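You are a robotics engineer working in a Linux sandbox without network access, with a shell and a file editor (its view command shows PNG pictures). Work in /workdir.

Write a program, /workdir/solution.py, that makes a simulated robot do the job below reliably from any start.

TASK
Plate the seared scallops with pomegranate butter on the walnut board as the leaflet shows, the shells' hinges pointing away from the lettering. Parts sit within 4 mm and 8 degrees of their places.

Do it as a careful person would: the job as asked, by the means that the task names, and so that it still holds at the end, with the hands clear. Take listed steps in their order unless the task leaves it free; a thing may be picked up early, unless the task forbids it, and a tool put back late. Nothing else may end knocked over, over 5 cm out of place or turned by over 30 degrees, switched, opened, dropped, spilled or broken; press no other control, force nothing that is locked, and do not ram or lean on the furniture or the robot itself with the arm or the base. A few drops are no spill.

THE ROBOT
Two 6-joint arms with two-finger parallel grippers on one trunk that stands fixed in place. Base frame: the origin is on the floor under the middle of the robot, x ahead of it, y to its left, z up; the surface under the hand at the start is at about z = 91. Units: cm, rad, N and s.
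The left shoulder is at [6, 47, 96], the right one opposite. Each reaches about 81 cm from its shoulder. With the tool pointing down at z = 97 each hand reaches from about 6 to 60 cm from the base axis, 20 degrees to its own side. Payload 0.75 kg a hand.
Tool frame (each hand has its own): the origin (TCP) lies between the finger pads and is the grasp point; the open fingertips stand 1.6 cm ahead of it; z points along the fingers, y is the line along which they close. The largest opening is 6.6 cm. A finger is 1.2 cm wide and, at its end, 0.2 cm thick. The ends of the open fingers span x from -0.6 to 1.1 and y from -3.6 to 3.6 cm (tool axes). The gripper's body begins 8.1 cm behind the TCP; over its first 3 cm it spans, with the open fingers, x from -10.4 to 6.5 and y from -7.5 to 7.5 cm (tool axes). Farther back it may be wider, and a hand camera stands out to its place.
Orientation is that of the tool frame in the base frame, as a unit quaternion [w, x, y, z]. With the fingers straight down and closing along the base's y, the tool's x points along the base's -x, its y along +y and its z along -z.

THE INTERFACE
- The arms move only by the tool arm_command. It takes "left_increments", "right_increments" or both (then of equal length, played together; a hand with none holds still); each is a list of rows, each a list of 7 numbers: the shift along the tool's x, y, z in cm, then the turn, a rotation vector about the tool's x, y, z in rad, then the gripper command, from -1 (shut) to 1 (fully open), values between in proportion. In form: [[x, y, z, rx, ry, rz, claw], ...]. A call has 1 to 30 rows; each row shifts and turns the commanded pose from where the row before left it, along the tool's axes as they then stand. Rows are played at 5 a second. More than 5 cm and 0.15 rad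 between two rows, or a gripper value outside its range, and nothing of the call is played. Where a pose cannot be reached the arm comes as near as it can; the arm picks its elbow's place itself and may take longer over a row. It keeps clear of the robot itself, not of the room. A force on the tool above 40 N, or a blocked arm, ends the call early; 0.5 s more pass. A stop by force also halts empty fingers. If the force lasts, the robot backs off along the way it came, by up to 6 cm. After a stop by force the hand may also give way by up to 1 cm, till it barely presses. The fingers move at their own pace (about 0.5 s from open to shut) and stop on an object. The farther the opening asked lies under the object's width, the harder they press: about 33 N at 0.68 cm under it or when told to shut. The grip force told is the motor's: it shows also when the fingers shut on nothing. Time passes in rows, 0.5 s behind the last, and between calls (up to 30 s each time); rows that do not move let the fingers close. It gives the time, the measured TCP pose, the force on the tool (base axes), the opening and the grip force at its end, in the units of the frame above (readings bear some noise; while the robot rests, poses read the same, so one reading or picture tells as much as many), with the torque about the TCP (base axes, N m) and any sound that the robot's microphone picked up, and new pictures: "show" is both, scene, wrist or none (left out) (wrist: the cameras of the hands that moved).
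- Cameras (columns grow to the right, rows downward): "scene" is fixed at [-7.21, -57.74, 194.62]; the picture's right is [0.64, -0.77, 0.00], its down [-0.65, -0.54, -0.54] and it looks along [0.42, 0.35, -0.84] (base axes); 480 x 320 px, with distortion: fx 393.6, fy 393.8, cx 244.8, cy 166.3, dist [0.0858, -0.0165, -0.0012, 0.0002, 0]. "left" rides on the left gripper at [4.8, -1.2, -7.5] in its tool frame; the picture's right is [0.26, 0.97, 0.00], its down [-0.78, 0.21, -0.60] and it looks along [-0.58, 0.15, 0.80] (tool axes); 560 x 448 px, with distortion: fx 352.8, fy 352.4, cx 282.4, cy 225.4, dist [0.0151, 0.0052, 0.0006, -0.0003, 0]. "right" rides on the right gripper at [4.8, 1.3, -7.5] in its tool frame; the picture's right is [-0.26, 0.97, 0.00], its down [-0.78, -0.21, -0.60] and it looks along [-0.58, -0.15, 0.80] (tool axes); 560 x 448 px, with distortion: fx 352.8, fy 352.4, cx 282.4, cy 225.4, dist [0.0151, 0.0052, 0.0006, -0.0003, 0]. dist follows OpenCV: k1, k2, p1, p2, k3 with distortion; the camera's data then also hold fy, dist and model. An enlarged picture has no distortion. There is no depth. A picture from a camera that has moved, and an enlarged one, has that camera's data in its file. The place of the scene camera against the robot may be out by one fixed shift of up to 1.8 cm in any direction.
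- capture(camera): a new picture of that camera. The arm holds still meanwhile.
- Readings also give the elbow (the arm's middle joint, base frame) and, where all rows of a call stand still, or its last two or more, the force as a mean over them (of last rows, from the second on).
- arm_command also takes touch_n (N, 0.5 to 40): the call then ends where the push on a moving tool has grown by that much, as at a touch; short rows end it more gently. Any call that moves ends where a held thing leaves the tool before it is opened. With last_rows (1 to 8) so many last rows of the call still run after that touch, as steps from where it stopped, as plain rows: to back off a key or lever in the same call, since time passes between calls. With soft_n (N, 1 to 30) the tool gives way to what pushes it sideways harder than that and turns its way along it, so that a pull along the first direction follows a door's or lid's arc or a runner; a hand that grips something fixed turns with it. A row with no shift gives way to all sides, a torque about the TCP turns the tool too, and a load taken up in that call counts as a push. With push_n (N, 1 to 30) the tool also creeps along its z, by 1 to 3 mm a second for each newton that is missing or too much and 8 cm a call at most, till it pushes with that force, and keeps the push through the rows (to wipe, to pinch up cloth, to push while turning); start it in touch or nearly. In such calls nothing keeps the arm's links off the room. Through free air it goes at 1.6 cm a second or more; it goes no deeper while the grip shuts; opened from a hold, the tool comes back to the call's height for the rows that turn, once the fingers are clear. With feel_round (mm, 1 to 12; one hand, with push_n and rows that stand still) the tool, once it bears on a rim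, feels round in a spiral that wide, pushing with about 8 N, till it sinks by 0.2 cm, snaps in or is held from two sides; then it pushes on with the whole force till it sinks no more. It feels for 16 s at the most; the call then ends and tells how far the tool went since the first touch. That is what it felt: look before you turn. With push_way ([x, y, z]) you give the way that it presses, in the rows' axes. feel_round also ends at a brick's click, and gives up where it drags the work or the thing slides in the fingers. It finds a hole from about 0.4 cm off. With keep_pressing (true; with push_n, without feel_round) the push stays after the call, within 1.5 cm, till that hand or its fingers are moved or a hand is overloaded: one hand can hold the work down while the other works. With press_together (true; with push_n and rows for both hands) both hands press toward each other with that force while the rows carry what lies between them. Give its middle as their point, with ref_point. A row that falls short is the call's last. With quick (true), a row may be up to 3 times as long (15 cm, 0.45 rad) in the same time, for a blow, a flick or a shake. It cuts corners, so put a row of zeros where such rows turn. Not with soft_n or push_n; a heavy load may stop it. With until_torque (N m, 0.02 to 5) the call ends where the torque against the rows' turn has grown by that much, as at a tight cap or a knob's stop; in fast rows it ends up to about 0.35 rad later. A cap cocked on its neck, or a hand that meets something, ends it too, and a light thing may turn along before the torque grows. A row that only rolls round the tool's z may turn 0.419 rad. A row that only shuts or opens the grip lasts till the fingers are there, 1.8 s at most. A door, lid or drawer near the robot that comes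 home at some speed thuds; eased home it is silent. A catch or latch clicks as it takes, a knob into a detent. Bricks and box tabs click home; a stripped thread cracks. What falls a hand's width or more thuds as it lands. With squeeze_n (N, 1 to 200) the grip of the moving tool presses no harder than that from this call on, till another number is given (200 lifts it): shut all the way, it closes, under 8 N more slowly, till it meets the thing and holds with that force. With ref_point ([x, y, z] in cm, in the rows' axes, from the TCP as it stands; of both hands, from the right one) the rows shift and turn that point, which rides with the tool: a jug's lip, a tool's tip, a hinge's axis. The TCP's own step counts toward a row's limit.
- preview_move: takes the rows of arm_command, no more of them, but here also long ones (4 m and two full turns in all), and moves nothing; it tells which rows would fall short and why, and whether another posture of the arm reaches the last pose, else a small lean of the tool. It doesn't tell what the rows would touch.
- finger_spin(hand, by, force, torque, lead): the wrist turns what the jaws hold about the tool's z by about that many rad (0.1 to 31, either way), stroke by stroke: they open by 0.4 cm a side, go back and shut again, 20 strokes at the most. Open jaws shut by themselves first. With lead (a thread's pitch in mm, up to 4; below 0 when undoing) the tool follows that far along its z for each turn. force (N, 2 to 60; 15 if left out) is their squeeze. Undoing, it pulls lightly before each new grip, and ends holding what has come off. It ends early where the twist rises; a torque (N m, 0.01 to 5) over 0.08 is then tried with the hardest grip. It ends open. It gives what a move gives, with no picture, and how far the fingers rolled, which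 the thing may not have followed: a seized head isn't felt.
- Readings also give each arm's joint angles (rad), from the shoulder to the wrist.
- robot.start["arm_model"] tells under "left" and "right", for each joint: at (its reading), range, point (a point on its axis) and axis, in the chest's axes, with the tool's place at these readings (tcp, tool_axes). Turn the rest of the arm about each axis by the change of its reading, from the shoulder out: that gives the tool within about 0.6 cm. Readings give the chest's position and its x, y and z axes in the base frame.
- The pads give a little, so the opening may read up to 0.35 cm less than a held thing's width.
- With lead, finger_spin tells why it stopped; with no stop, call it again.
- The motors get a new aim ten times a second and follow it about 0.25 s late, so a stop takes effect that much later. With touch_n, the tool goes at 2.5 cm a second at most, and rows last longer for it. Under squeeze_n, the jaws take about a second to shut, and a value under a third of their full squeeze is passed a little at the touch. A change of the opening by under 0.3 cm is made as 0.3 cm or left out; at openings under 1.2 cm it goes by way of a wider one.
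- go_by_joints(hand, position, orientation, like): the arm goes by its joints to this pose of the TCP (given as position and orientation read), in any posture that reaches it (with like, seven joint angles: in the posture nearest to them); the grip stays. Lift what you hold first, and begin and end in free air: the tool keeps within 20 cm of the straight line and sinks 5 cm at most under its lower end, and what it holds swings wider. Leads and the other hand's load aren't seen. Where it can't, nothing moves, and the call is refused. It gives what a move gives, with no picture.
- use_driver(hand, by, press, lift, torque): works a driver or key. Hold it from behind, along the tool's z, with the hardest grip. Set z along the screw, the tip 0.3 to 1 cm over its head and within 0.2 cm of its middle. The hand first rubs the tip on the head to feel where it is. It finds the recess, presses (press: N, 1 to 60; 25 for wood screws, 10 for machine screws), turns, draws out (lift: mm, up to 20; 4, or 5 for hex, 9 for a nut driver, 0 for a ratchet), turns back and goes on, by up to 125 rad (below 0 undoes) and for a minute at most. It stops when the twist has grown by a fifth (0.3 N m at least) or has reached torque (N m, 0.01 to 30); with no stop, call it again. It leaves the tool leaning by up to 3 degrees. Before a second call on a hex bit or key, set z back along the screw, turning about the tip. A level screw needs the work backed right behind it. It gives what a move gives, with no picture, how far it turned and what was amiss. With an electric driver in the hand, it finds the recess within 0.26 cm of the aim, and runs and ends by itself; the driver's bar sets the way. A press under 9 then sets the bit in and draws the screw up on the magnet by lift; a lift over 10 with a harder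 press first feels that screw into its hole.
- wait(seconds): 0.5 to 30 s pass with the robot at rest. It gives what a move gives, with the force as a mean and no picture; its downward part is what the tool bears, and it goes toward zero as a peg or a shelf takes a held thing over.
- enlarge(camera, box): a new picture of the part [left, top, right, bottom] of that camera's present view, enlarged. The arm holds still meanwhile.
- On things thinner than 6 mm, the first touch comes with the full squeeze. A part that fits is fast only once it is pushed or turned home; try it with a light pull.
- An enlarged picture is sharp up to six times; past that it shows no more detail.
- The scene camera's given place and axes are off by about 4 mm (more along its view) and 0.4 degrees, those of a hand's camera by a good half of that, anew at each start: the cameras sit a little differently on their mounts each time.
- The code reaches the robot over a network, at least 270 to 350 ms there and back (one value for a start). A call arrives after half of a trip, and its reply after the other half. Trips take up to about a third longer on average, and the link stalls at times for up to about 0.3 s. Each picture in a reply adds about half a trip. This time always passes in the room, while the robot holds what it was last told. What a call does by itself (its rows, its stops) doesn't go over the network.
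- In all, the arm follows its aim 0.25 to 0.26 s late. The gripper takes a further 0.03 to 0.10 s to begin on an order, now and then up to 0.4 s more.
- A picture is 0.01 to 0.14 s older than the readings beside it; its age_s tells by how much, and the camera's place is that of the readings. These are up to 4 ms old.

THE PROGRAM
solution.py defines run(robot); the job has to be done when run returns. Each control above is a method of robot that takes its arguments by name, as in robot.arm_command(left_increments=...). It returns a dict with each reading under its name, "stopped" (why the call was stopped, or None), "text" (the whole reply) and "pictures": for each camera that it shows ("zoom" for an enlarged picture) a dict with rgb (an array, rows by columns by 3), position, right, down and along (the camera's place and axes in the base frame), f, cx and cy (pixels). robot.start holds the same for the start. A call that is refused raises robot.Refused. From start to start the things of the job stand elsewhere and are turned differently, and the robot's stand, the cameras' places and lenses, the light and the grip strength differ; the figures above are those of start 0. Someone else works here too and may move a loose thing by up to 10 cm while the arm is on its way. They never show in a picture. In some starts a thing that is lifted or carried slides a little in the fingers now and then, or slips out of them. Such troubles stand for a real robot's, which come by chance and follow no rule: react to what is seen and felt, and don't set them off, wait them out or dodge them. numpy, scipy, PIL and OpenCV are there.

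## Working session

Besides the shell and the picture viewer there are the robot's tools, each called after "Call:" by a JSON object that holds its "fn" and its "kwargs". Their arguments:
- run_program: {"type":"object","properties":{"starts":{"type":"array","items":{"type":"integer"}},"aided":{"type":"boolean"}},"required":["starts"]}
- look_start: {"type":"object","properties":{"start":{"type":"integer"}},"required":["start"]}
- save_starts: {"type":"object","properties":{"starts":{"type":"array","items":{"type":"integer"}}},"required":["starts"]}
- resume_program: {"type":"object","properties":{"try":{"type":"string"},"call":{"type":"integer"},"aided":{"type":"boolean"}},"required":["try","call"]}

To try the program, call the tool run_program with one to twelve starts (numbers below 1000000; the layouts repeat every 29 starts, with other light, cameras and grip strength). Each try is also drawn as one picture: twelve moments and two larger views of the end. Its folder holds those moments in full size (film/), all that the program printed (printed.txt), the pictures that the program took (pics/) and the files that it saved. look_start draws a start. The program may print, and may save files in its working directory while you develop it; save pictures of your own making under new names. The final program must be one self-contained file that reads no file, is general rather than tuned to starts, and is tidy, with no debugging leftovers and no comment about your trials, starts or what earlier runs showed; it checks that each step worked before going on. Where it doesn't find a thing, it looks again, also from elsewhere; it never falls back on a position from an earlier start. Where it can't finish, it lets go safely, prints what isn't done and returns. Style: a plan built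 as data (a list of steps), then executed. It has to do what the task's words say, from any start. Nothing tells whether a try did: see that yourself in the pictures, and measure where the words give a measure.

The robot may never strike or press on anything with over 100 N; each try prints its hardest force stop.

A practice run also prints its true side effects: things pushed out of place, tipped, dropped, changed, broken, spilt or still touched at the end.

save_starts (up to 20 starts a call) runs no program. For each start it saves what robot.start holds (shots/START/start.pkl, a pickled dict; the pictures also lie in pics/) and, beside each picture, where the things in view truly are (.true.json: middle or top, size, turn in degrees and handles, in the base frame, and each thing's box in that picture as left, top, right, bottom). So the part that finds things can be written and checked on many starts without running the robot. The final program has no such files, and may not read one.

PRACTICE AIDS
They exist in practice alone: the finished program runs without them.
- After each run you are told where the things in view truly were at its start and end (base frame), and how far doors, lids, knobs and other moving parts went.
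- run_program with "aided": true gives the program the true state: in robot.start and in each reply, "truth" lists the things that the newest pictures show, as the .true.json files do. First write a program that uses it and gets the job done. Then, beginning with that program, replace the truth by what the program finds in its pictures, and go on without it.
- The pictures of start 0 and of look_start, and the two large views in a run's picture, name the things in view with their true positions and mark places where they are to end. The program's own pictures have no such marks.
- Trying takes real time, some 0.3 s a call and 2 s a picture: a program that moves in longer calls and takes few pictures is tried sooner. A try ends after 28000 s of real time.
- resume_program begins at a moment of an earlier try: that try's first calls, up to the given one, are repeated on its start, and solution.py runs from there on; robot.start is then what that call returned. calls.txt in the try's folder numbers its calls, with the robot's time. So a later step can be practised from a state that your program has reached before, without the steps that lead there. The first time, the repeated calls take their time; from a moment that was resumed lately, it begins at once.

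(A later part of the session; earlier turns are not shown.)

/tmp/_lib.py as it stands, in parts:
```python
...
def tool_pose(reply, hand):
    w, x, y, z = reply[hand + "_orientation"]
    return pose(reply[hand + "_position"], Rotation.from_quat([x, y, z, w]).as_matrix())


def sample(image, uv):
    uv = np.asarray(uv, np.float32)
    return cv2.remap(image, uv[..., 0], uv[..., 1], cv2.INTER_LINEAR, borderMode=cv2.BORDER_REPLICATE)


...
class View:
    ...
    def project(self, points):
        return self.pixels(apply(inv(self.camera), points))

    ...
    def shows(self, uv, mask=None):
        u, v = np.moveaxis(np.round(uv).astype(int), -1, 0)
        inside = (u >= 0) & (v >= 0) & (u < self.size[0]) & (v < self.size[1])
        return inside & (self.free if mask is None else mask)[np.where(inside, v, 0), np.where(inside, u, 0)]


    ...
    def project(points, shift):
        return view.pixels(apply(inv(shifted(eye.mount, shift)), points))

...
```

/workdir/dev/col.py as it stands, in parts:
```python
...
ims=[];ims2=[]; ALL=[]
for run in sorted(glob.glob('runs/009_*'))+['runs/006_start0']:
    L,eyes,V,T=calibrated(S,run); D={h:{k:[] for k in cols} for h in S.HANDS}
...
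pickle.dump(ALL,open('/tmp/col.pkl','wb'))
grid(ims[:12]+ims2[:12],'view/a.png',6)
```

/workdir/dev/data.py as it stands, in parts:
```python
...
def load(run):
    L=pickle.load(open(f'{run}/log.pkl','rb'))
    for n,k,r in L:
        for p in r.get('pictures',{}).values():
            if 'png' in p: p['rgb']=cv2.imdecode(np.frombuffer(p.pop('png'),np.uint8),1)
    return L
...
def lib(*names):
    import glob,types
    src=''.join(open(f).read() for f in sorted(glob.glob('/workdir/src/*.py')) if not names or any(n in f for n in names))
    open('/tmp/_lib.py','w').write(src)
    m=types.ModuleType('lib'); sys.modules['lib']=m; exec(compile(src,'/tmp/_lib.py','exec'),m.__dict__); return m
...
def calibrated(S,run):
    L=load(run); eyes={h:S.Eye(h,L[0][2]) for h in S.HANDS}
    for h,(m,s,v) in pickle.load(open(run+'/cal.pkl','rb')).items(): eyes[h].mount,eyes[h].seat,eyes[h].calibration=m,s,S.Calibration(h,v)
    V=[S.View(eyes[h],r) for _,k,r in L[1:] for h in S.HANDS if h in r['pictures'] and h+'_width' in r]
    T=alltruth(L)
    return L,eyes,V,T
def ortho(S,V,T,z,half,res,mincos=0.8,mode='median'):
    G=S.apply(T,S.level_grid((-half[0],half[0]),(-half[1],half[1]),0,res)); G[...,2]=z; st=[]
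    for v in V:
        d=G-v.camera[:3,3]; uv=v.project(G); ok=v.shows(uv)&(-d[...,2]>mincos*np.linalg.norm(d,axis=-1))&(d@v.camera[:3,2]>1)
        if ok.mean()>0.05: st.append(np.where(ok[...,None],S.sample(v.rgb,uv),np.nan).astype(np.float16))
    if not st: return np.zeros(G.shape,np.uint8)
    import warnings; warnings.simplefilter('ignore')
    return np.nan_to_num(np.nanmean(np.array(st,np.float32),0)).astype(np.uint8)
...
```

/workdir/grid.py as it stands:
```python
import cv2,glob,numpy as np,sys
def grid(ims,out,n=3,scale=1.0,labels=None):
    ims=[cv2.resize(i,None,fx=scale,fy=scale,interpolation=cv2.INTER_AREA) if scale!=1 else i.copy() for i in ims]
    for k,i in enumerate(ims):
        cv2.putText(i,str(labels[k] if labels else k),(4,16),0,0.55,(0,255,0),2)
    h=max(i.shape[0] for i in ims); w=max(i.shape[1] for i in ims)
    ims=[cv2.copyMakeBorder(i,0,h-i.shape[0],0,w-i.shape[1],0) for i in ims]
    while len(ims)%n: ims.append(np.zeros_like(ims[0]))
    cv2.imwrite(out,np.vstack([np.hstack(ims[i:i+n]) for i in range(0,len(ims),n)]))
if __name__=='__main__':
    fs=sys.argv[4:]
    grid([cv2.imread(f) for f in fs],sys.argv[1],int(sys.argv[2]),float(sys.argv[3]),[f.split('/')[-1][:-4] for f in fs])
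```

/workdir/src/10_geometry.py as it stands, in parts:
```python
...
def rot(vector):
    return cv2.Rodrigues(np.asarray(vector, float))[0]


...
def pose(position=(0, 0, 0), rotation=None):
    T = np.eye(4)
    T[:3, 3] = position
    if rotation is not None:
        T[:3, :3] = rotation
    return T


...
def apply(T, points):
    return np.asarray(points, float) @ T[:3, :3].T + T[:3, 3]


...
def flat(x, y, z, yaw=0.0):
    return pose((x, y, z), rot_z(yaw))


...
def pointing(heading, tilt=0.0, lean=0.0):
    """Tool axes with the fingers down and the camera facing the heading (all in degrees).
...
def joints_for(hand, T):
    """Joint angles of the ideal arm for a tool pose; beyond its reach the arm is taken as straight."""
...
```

```bash
cd /workdir && cat > /tmp/b.py <<'E'
import sys,glob; sys.path.insert(0,'/workdir/dev')
from data import *
S=lib('10_','20_','30_')
L=pickle.load(open(sys.argv[1]+'/log.pkl','rb')); h='left'
C=S.pose(np.array(L[0][2][h+'_position'])+[0,0,.65],S.pointing(0)); pq=pc=None
for i,(n,k,r) in enumerate(L[1:]):
    if h+'_increments' not in k: continue
    for w in k[h+'_increments']: C=C@S.pose(w[:3],S.rot(w[3:6]))
    qc=S.joints_for(h,C); qt=S.joints_for(h,S.tool_pose(r,h)); q=np.array(r[h+'_joint angles'])[[0,1,3,4,5,6]]*[-1,1,1,-1,1,-1]
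    if pq is not None and 8<i<58:
        print(i,'dcmd',np.degrees(qc-pc).clip(-9,9),'dq',np.degrees(q-pq).clip(-9,9),'e',np.degrees(qc-q))
    pq,pc=q,qc
E
python3 /tmp/b.py runs/011_start0
```

```text
9 dcmd [ 0.05  2.32  0.03 -0.03 -0.01  0.03] dq [-0.11  2.41  0.    0.   -0.11  0.  ] e [-0.16 -0.45 -0.28  0.14  0.21 -0.49]
10 dcmd [-9.   -9.    9.    4.11 -9.   -9.  ] dq [-9.   -9.    9.    3.21 -9.   -9.  ] e [-1.22 -1.07  0.11  1.04 -0.14 -1.65]
11 dcmd [-1.57  0.89 -2.5  -1.67 -1.92 -1.88] dq [-1.89  0.29 -1.72 -1.2  -1.72 -2.29] e [-0.9  -0.47 -0.67  0.57 -0.34 -1.23]
12 dcmd [1.15 2.36 2.04 0.93 1.32 1.43] dq [1.2  2.12 1.49 0.46 0.69 1.43] e [-0.95 -0.23 -0.12  1.04  0.3  -1.24]
13 dcmd [ 0.36 -0.01  1.23 -0.03  0.    0.01] dq [0.   0.11 1.2  0.4  0.23 0.17] e [-0.59 -0.36 -0.09  0.61  0.07 -1.4 ]
14 dcmd [-0.   -0.   -0.    0.83  0.06  0.01] dq [ 0.11  0.11  0.11  0.8   0.11 -0.4 ] e [-0.7  -0.47 -0.21  0.64  0.01 -0.99]
15 dcmd [-0.13  0.   -0.4  -0.11 -0.2  -0.21] dq [ 0.    0.    0.   -0.06  0.    0.  ] e [-0.83 -0.47 -0.61  0.59 -0.19 -1.2 ]
16 dcmd [ 0.19  5.56  0.06 -0.15 -0.02  0.15] dq [ 0.    5.56  0.   -0.11 -0.11 -0.11] e [-0.64 -0.46 -0.55  0.55 -0.1  -0.93]
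17 dcmd [ 0.06  2.03  0.02 -0.04 -0.01  0.04] dq [ 0.06  2.01 -0.11  0.   -0.11  0.23] e [-0.64 -0.43 -0.41  0.51  0.   -1.12]
18 dcmd [-9.   -9.    9.    9.    0.45 -9.  ] dq [-9. -9.  9.  9.  0. -9.] e [-3.   -0.23 -0.14  2.55  0.45 -3.42]
19 dcmd [-1.22  2.13 -2.5  -1.82 -2.02 -1.58] dq [-1.09  1.72 -1.6  -2.12 -1.6  -1.38] e [-3.13  0.18 -1.03  2.84  0.04 -3.63]
20 dcmd [1.66 2.34 2.03 0.41 1.3  1.95] dq [0.92 2.29 1.09 1.15 0.8  1.32] e [-2.39  0.23 -0.09  2.11  0.54 -3.  ]
21 dcmd [ 0.7  -0.03  1.53 -0.11  0.    0.07] dq [ 0.    0.11  1.38  0.8   0.11 -0.63] e [-1.69  0.09  0.07  1.21  0.43 -2.3 ]
22 dcmd [ 0.   -0.    0.    0.54  0.35  0.15] dq [ 1.2   0.06  0.23 -0.63  0.4   1.49] e [-2.89  0.03 -0.16  2.38  0.38 -3.64]
23 dcmd [-0.14  0.01 -0.4  -0.08 -0.21 -0.22] dq [ 0.    0.    0.   -0.11  0.    0.  ] e [-3.03  0.04 -0.56  2.41  0.17 -3.87]
24 dcmd [ 0.8   7.1   0.06 -0.65 -0.09  0.75] dq [-0.4   6.93  0.    0.23 -0.23 -0.46] e [-1.83  0.21 -0.5   1.53  0.31 -2.65]
25 dcmd [ 0.21  2.99  0.03 -0.17 -0.03  0.2 ] dq [-0.23  3.21  0.    0.29  0.   -0.34] e [-1.4  -0.01 -0.48  1.07  0.28 -2.11]
26 dcmd [-9.    9.   -9.   -5.2   3.38  9.  ] dq [-9.    9.   -9.   -4.53  3.5   9.  ] e [-0.61 -0.16 -0.57  0.4   0.17 -0.71]
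27 dcmd [-1.55  0.13 -2.51 -1.7  -1.89 -1.86] dq [-1.72  0.17 -2.29 -1.38 -1.26 -1.89] e [-0.44 -0.2  -0.79  0.08 -0.46 -0.68]
28 dcmd [1.05 2.37 2.04 1.02 1.31 1.34] dq [0.97 1.89 1.6  0.4  0.46 1.72] e [-0.36  0.27 -0.35  0.69  0.39 -1.05]
29 dcmd [ 0.51 -0.01  1.08 -0.01  0.   -0.  ] dq [ 0.52  0.34  0.69  0.    0.4  -0.11] e [-0.37 -0.08  0.04  0.68 -0.01 -0.94]
30 dcmd [ 0.   -0.    0.    0.92  0.76  0.24] dq [0.11 0.   0.29 0.92 0.74 0.11] e [-0.48 -0.08 -0.25  0.69  0.   -0.81]
31 dcmd [-0.12  0.   -0.4  -0.11 -0.2  -0.2 ] dq [0.   0.   0.   0.06 0.   0.  ] e [-0.6  -0.08 -0.65  0.52 -0.2  -1.01]
32 dcmd [ 0.07  4.45  0.04 -0.07 -0.02  0.06] dq [ 0.    4.35  0.    0.   -0.11  0.11] e [-0.53  0.01 -0.61  0.45 -0.1  -1.06]
33 dcmd [ 0.03  1.75  0.01 -0.02 -0.01  0.02] dq [ 0.    1.6  -0.06 -0.06 -0.23  0.  ] e [-0.5   0.16 -0.54  0.48  0.12 -1.04]
34 dcmd [-9.    5.49 -9.   -0.22 -0.74  0.65] dq [-9.    5.73 -9.   -0.23 -0.29  0.06] e [-0.21 -0.07 -0.53  0.49 -0.34 -0.45]
35 dcmd [-1.55 -0.37 -2.52 -1.72 -1.87 -1.86] dq [-1.43  0.   -2.18 -1.89 -1.78 -1.38] e [-0.32 -0.44 -0.88  0.66 -0.43 -0.94]
36 dcmd [1.02 2.37 2.04 1.05 1.3  1.32] dq [0.92 1.89 1.2  1.2  0.92 1.2 ] e [-0.22  0.04 -0.04  0.51 -0.05 -0.82]
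37 dcmd [ 0.58 -0.01  1.45 -0.01 -0.   -0.  ] dq [ 0.52  0.11  1.26  0.    0.   -0.23] e [-0.16 -0.09  0.15  0.5  -0.05 -0.59]
38 dcmd [ 0.   -0.    0.    0.79  0.39  0.54] dq [0.   0.11 0.23 0.8  0.29 0.4 ] e [-0.16 -0.2  -0.08  0.49  0.06 -0.45]
39 dcmd [-0.12  0.   -0.4  -0.12 -0.2  -0.2 ] dq [0.   0.   0.   0.11 0.06 0.  ] e [-0.28 -0.2  -0.49  0.26 -0.2  -0.65]
40 dcmd [ 0.03  3.58  0.03 -0.04 -0.01  0.03] dq [ 0.    2.98  0.   -0.11 -0.06  0.  ] e [-0.24  0.4  -0.46  0.33 -0.16 -0.62]
41 dcmd [ 0.02  1.95  0.02 -0.02 -0.01  0.01] dq [0.   2.29 0.06 0.   0.   0.  ] e [-0.23  0.05 -0.5   0.31 -0.16 -0.61]
42 dcmd [ 9.   -9.    8.26  0.55 -3.02  0.03] dq [ 9.   -9.    7.1   0.4  -2.64  0.23] e [-0.2  -1.7   0.66  0.47 -0.55 -0.81]
43 dcmd [-1.59 -0.19 -2.51 -1.69 -1.88 -1.88] dq [-1.26  0.   -1.89 -1.78 -1.66 -1.6 ] e [-0.53 -1.89  0.04  0.56 -0.77 -1.09]
44 dcmd [1.08 2.37 2.04 1.02 1.29 1.35] dq [0.8  1.43 1.2  0.86 0.57 1.09] e [-0.25 -0.95  0.88  0.71 -0.05 -0.83]
45 dcmd [ 0.57 -0.01  2.09 -0.02 -0.    0.  ] dq [0.57 0.06 2.41 0.   0.23 0.  ] e [-0.25 -1.03  0.56  0.69 -0.28 -0.83]
46 dcmd [-0.    0.   -0.    0.39  0.    0.49] dq [0.   0.   0.   0.34 0.06 0.4 ] e [-0.25 -1.03  0.56  0.74 -0.34 -0.74]
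47 dcmd [-0.12  0.   -0.4  -0.11 -0.2  -0.2 ] dq [0. 0. 0. 0. 0. 0.] e [-0.38 -1.02  0.16  0.63 -0.54 -0.94]
48 dcmd [ 0.06  3.42  0.04 -0.05 -0.03  0.04] dq [-0.17  3.04  0.    0.17 -0.4  -0.29] e [-0.14 -0.64  0.21  0.41 -0.17 -0.62]
49 dcmd [ 0.03  1.91  0.02 -0.02 -0.02  0.02] dq [0.   1.89 0.   0.   0.   0.  ] e [-0.11 -0.62  0.23  0.38 -0.18 -0.6 ]
50 dcmd [-9.    9.   -9.   -0.18  9.    0.51] dq [-9.    9.   -9.   -0.17  9.    0.57] e [-0.23  0.03 -0.99  0.38  0.19 -0.66]
51 dcmd [-1.55 -0.64 -2.55 -1.73 -1.85 -1.85] dq [-1.55  0.   -2.98 -1.43 -1.03 -1.6 ] e [-0.24 -0.61 -0.56  0.08 -0.63 -0.91]
52 dcmd [1.02 2.36 2.06 1.07 1.28 1.31] dq [0.63 1.95 1.6  0.92 0.63 0.92] e [ 0.15 -0.19 -0.1   0.23  0.02 -0.52]
53 dcmd [ 0.73 -0.02  1.3  -0.   -0.01 -0.  ] dq [0.97 0.   1.09 0.   0.17 0.  ] e [-0.1  -0.21  0.11  0.23 -0.16 -0.52]
54 dcmd [ 0.    0.   -0.    0.16  0.44  0.59] dq [0.   0.17 0.   0.   0.8  0.52] e [-0.1  -0.38  0.11  0.39 -0.53 -0.44]
55 dcmd [-0.12  0.   -0.41 -0.12 -0.2  -0.2 ] dq [ 0.    0.11 -0.17  0.11  0.    0.  ] e [-0.22 -0.49 -0.12  0.16 -0.72 -0.64]
56 dcmd [ 0.02  3.36  0.04 -0.02 -0.02  0.01] dq [-0.06  2.69  0.29  0.   -0.8  -0.11] e [-0.14  0.17 -0.37  0.14  0.06 -0.52]
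57 dcmd [ 0.01  1.63  0.02 -0.01 -0.01  0.01] dq [0.   1.89 0.   0.   0.23 0.  ] e [-0.13 -0.09 -0.35  0.13 -0.18 -0.51]
```

```bash
cd /workdir && cat > /tmp/b.py <<'E'
import sys,glob; sys.path.insert(0,'/workdir/dev')
from data import *
S=lib('10_','20_','30_'); ims=[]
for run in sorted(glob.glob('runs/009_*')):
    L,eyes,V,T=calibrated(S,run)
    im=ortho(S,V[:22],S.flat(42,13,0),91,(25,60),0.125,0.5)[::-1,::-1,::-1].copy()
    px=lambda p:(int((73-p[1])/.125),int((67-p[0])/.125))
    for t in T:
        P=S.flat(*t['centre'],np.radians(t['yaw'])); s=np.array(t['size'])/2
        cv2.polylines(im,[np.array([px(p) for p in S.apply(P,[[a*s[0],b*s[1],0] for a,b in((1,1),(1,-1),(-1,-1),(-1,1))])])],True,(0,255,0))
    for x in range(20,70,5): cv2.putText(im,str(x),(0,px((x,0))[1]+4),0,.4,(255,255,0)); cv2.line(im,(20,px((x,0))[1]),(40,px((x,0))[1]),(255,255,0))
    ims.append(im)
grid(ims,'view/a.png',2)
E
python3 /tmp/b.py
```

```text
(no output)
```

View /workdir/view/a.png

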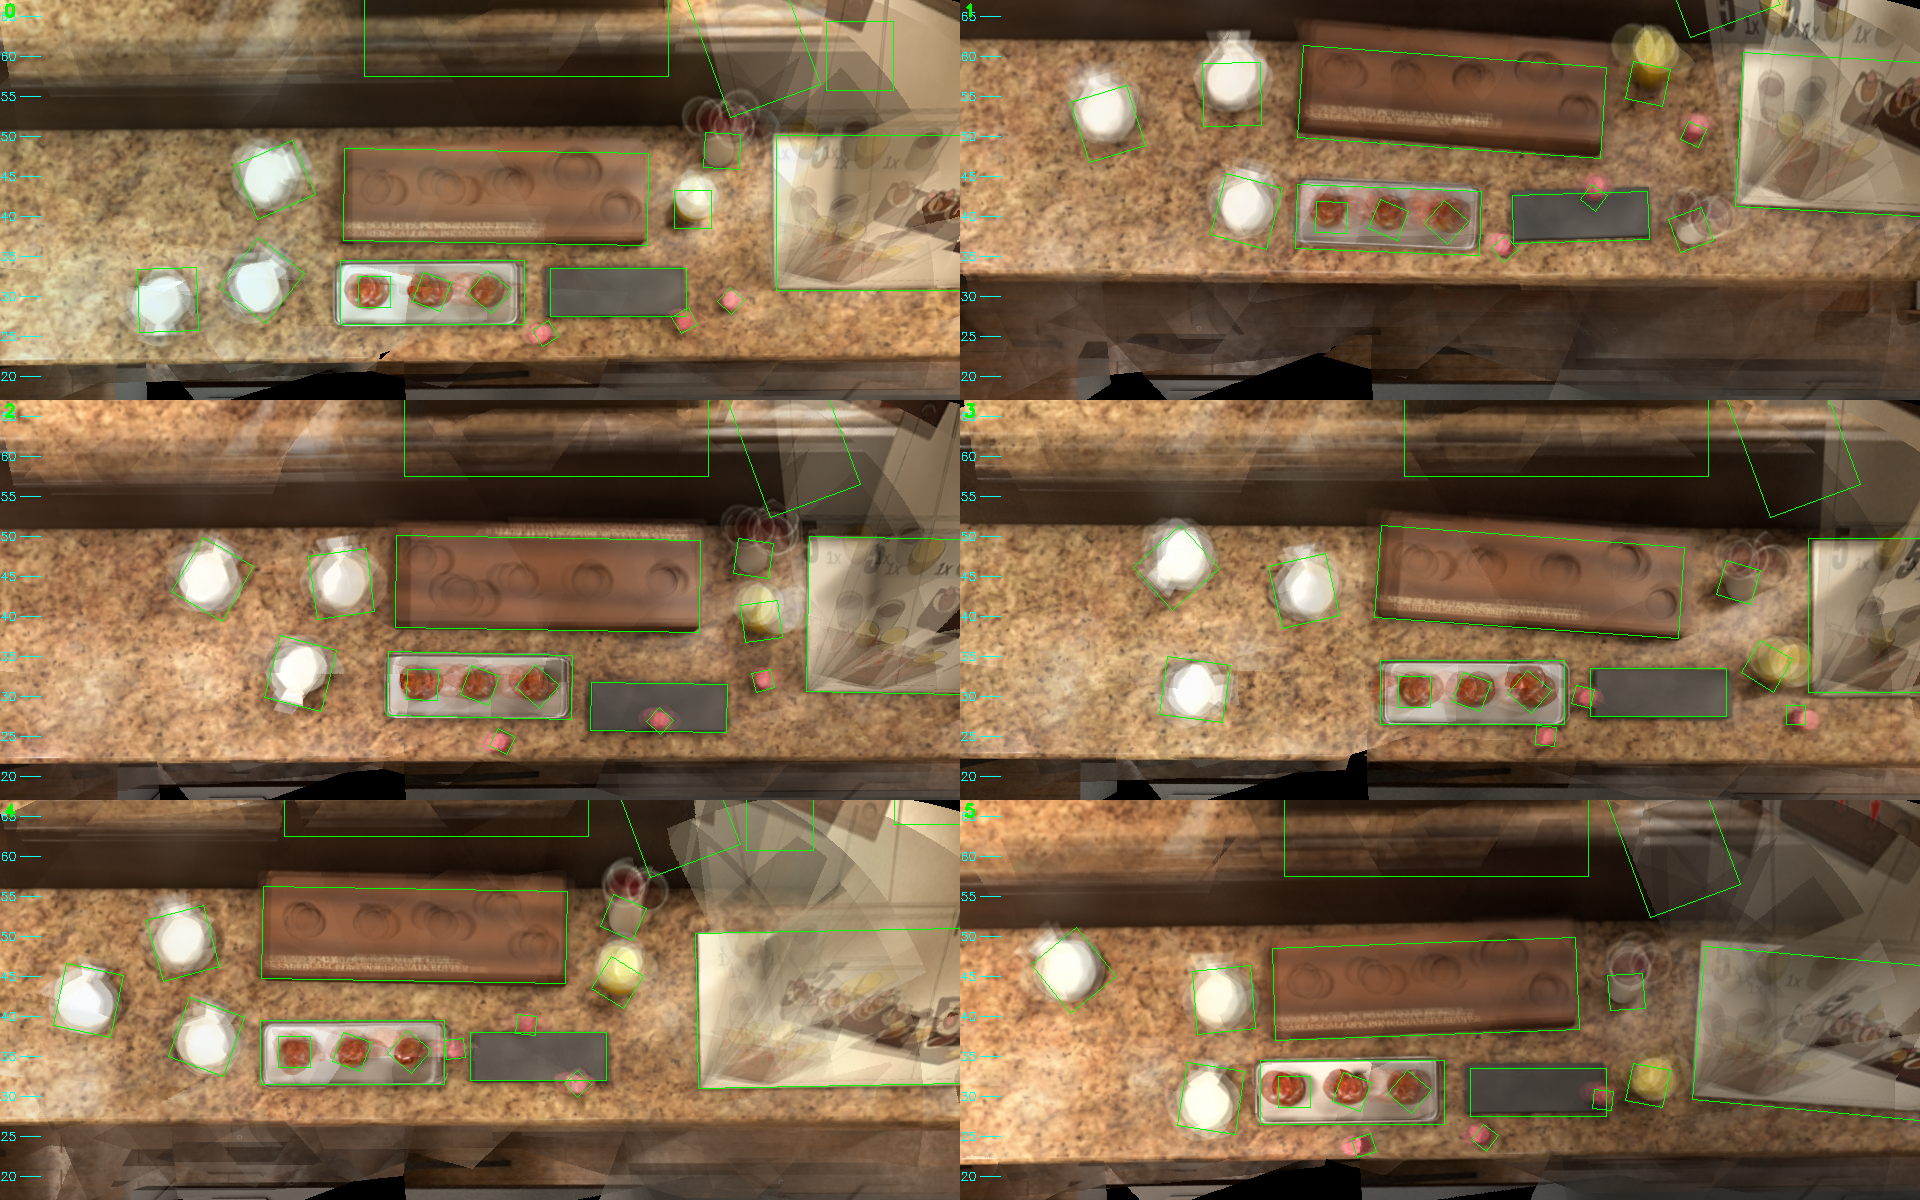

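```bash
cd /workdir && cat > /tmp/b.py <<'E'
import sys,glob; sys.path.insert(0,'/workdir/dev')
from data import *
S=lib('10_','20_','30_'); ims=[]
def plane(V,O,a,b,na,nb,res,cond):
    G=O+(np.arange(na)*res)[None,:,None]*a+(np.arange(nb)[::-1]*res)[:,None,None]*b; acc=0;w=1e-6
    for v in V:
        if not cond(v): continue
        uv=v.project(G); ok=(v.shows(uv)&((G-v.camera[:3,3])@v.camera[:3,2]>1))[...,None]; acc=acc+ok*S.sample(v.rgb,uv).astype(float); w=w+ok
    im=(255*(acc/w/255)**.7).astype(np.uint8)[...,::-1].copy()
    for k in range(0,int(nb*res),2): cv2.putText(im,str(k),(0,nb-int(k/res)+3),0,.35,(255,255,0)); cv2.line(im,(15,nb-1-int(k/res)),(30,nb-1-int(k/res)),(255,255,0))
    for k in range(0,int(na*res),2): cv2.putText(im,str(k),(int(k/res),nb-3),0,.35,(255,255,0))
    return im
for run in ['runs/009_start1','runs/009_start23']:
    L,eyes,V,T=calibrated(S,run); wall=[t for t in T if 'roll' in t['name']][0]['centre'][0]-19.6
    for dx in(0,1.5): ims.append(plane(V,np.array([wall+dx,60,91.]),np.array([0,-1.,0]),S.UP,600,300,.05,lambda v:v.hand=='left'))
    t=[t for t in T if 'leaf' in t['name']][0]; P=S.flat(*t['centre'][:2],91,np.radians(t['yaw']))
    ims.append(plane(V,S.apply(P,[-21,-11.65,0]),P[:3,1],S.UP,480,600,.05,lambda v:v.camera[1,3]>t['centre'][1]+24))
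grid([np.vstack(ims[:2]),ims[2],np.vstack(ims[3:5]),ims[5]],'view/a.png',2)
E
python3 /tmp/b.py
```

```text
(no output)
```

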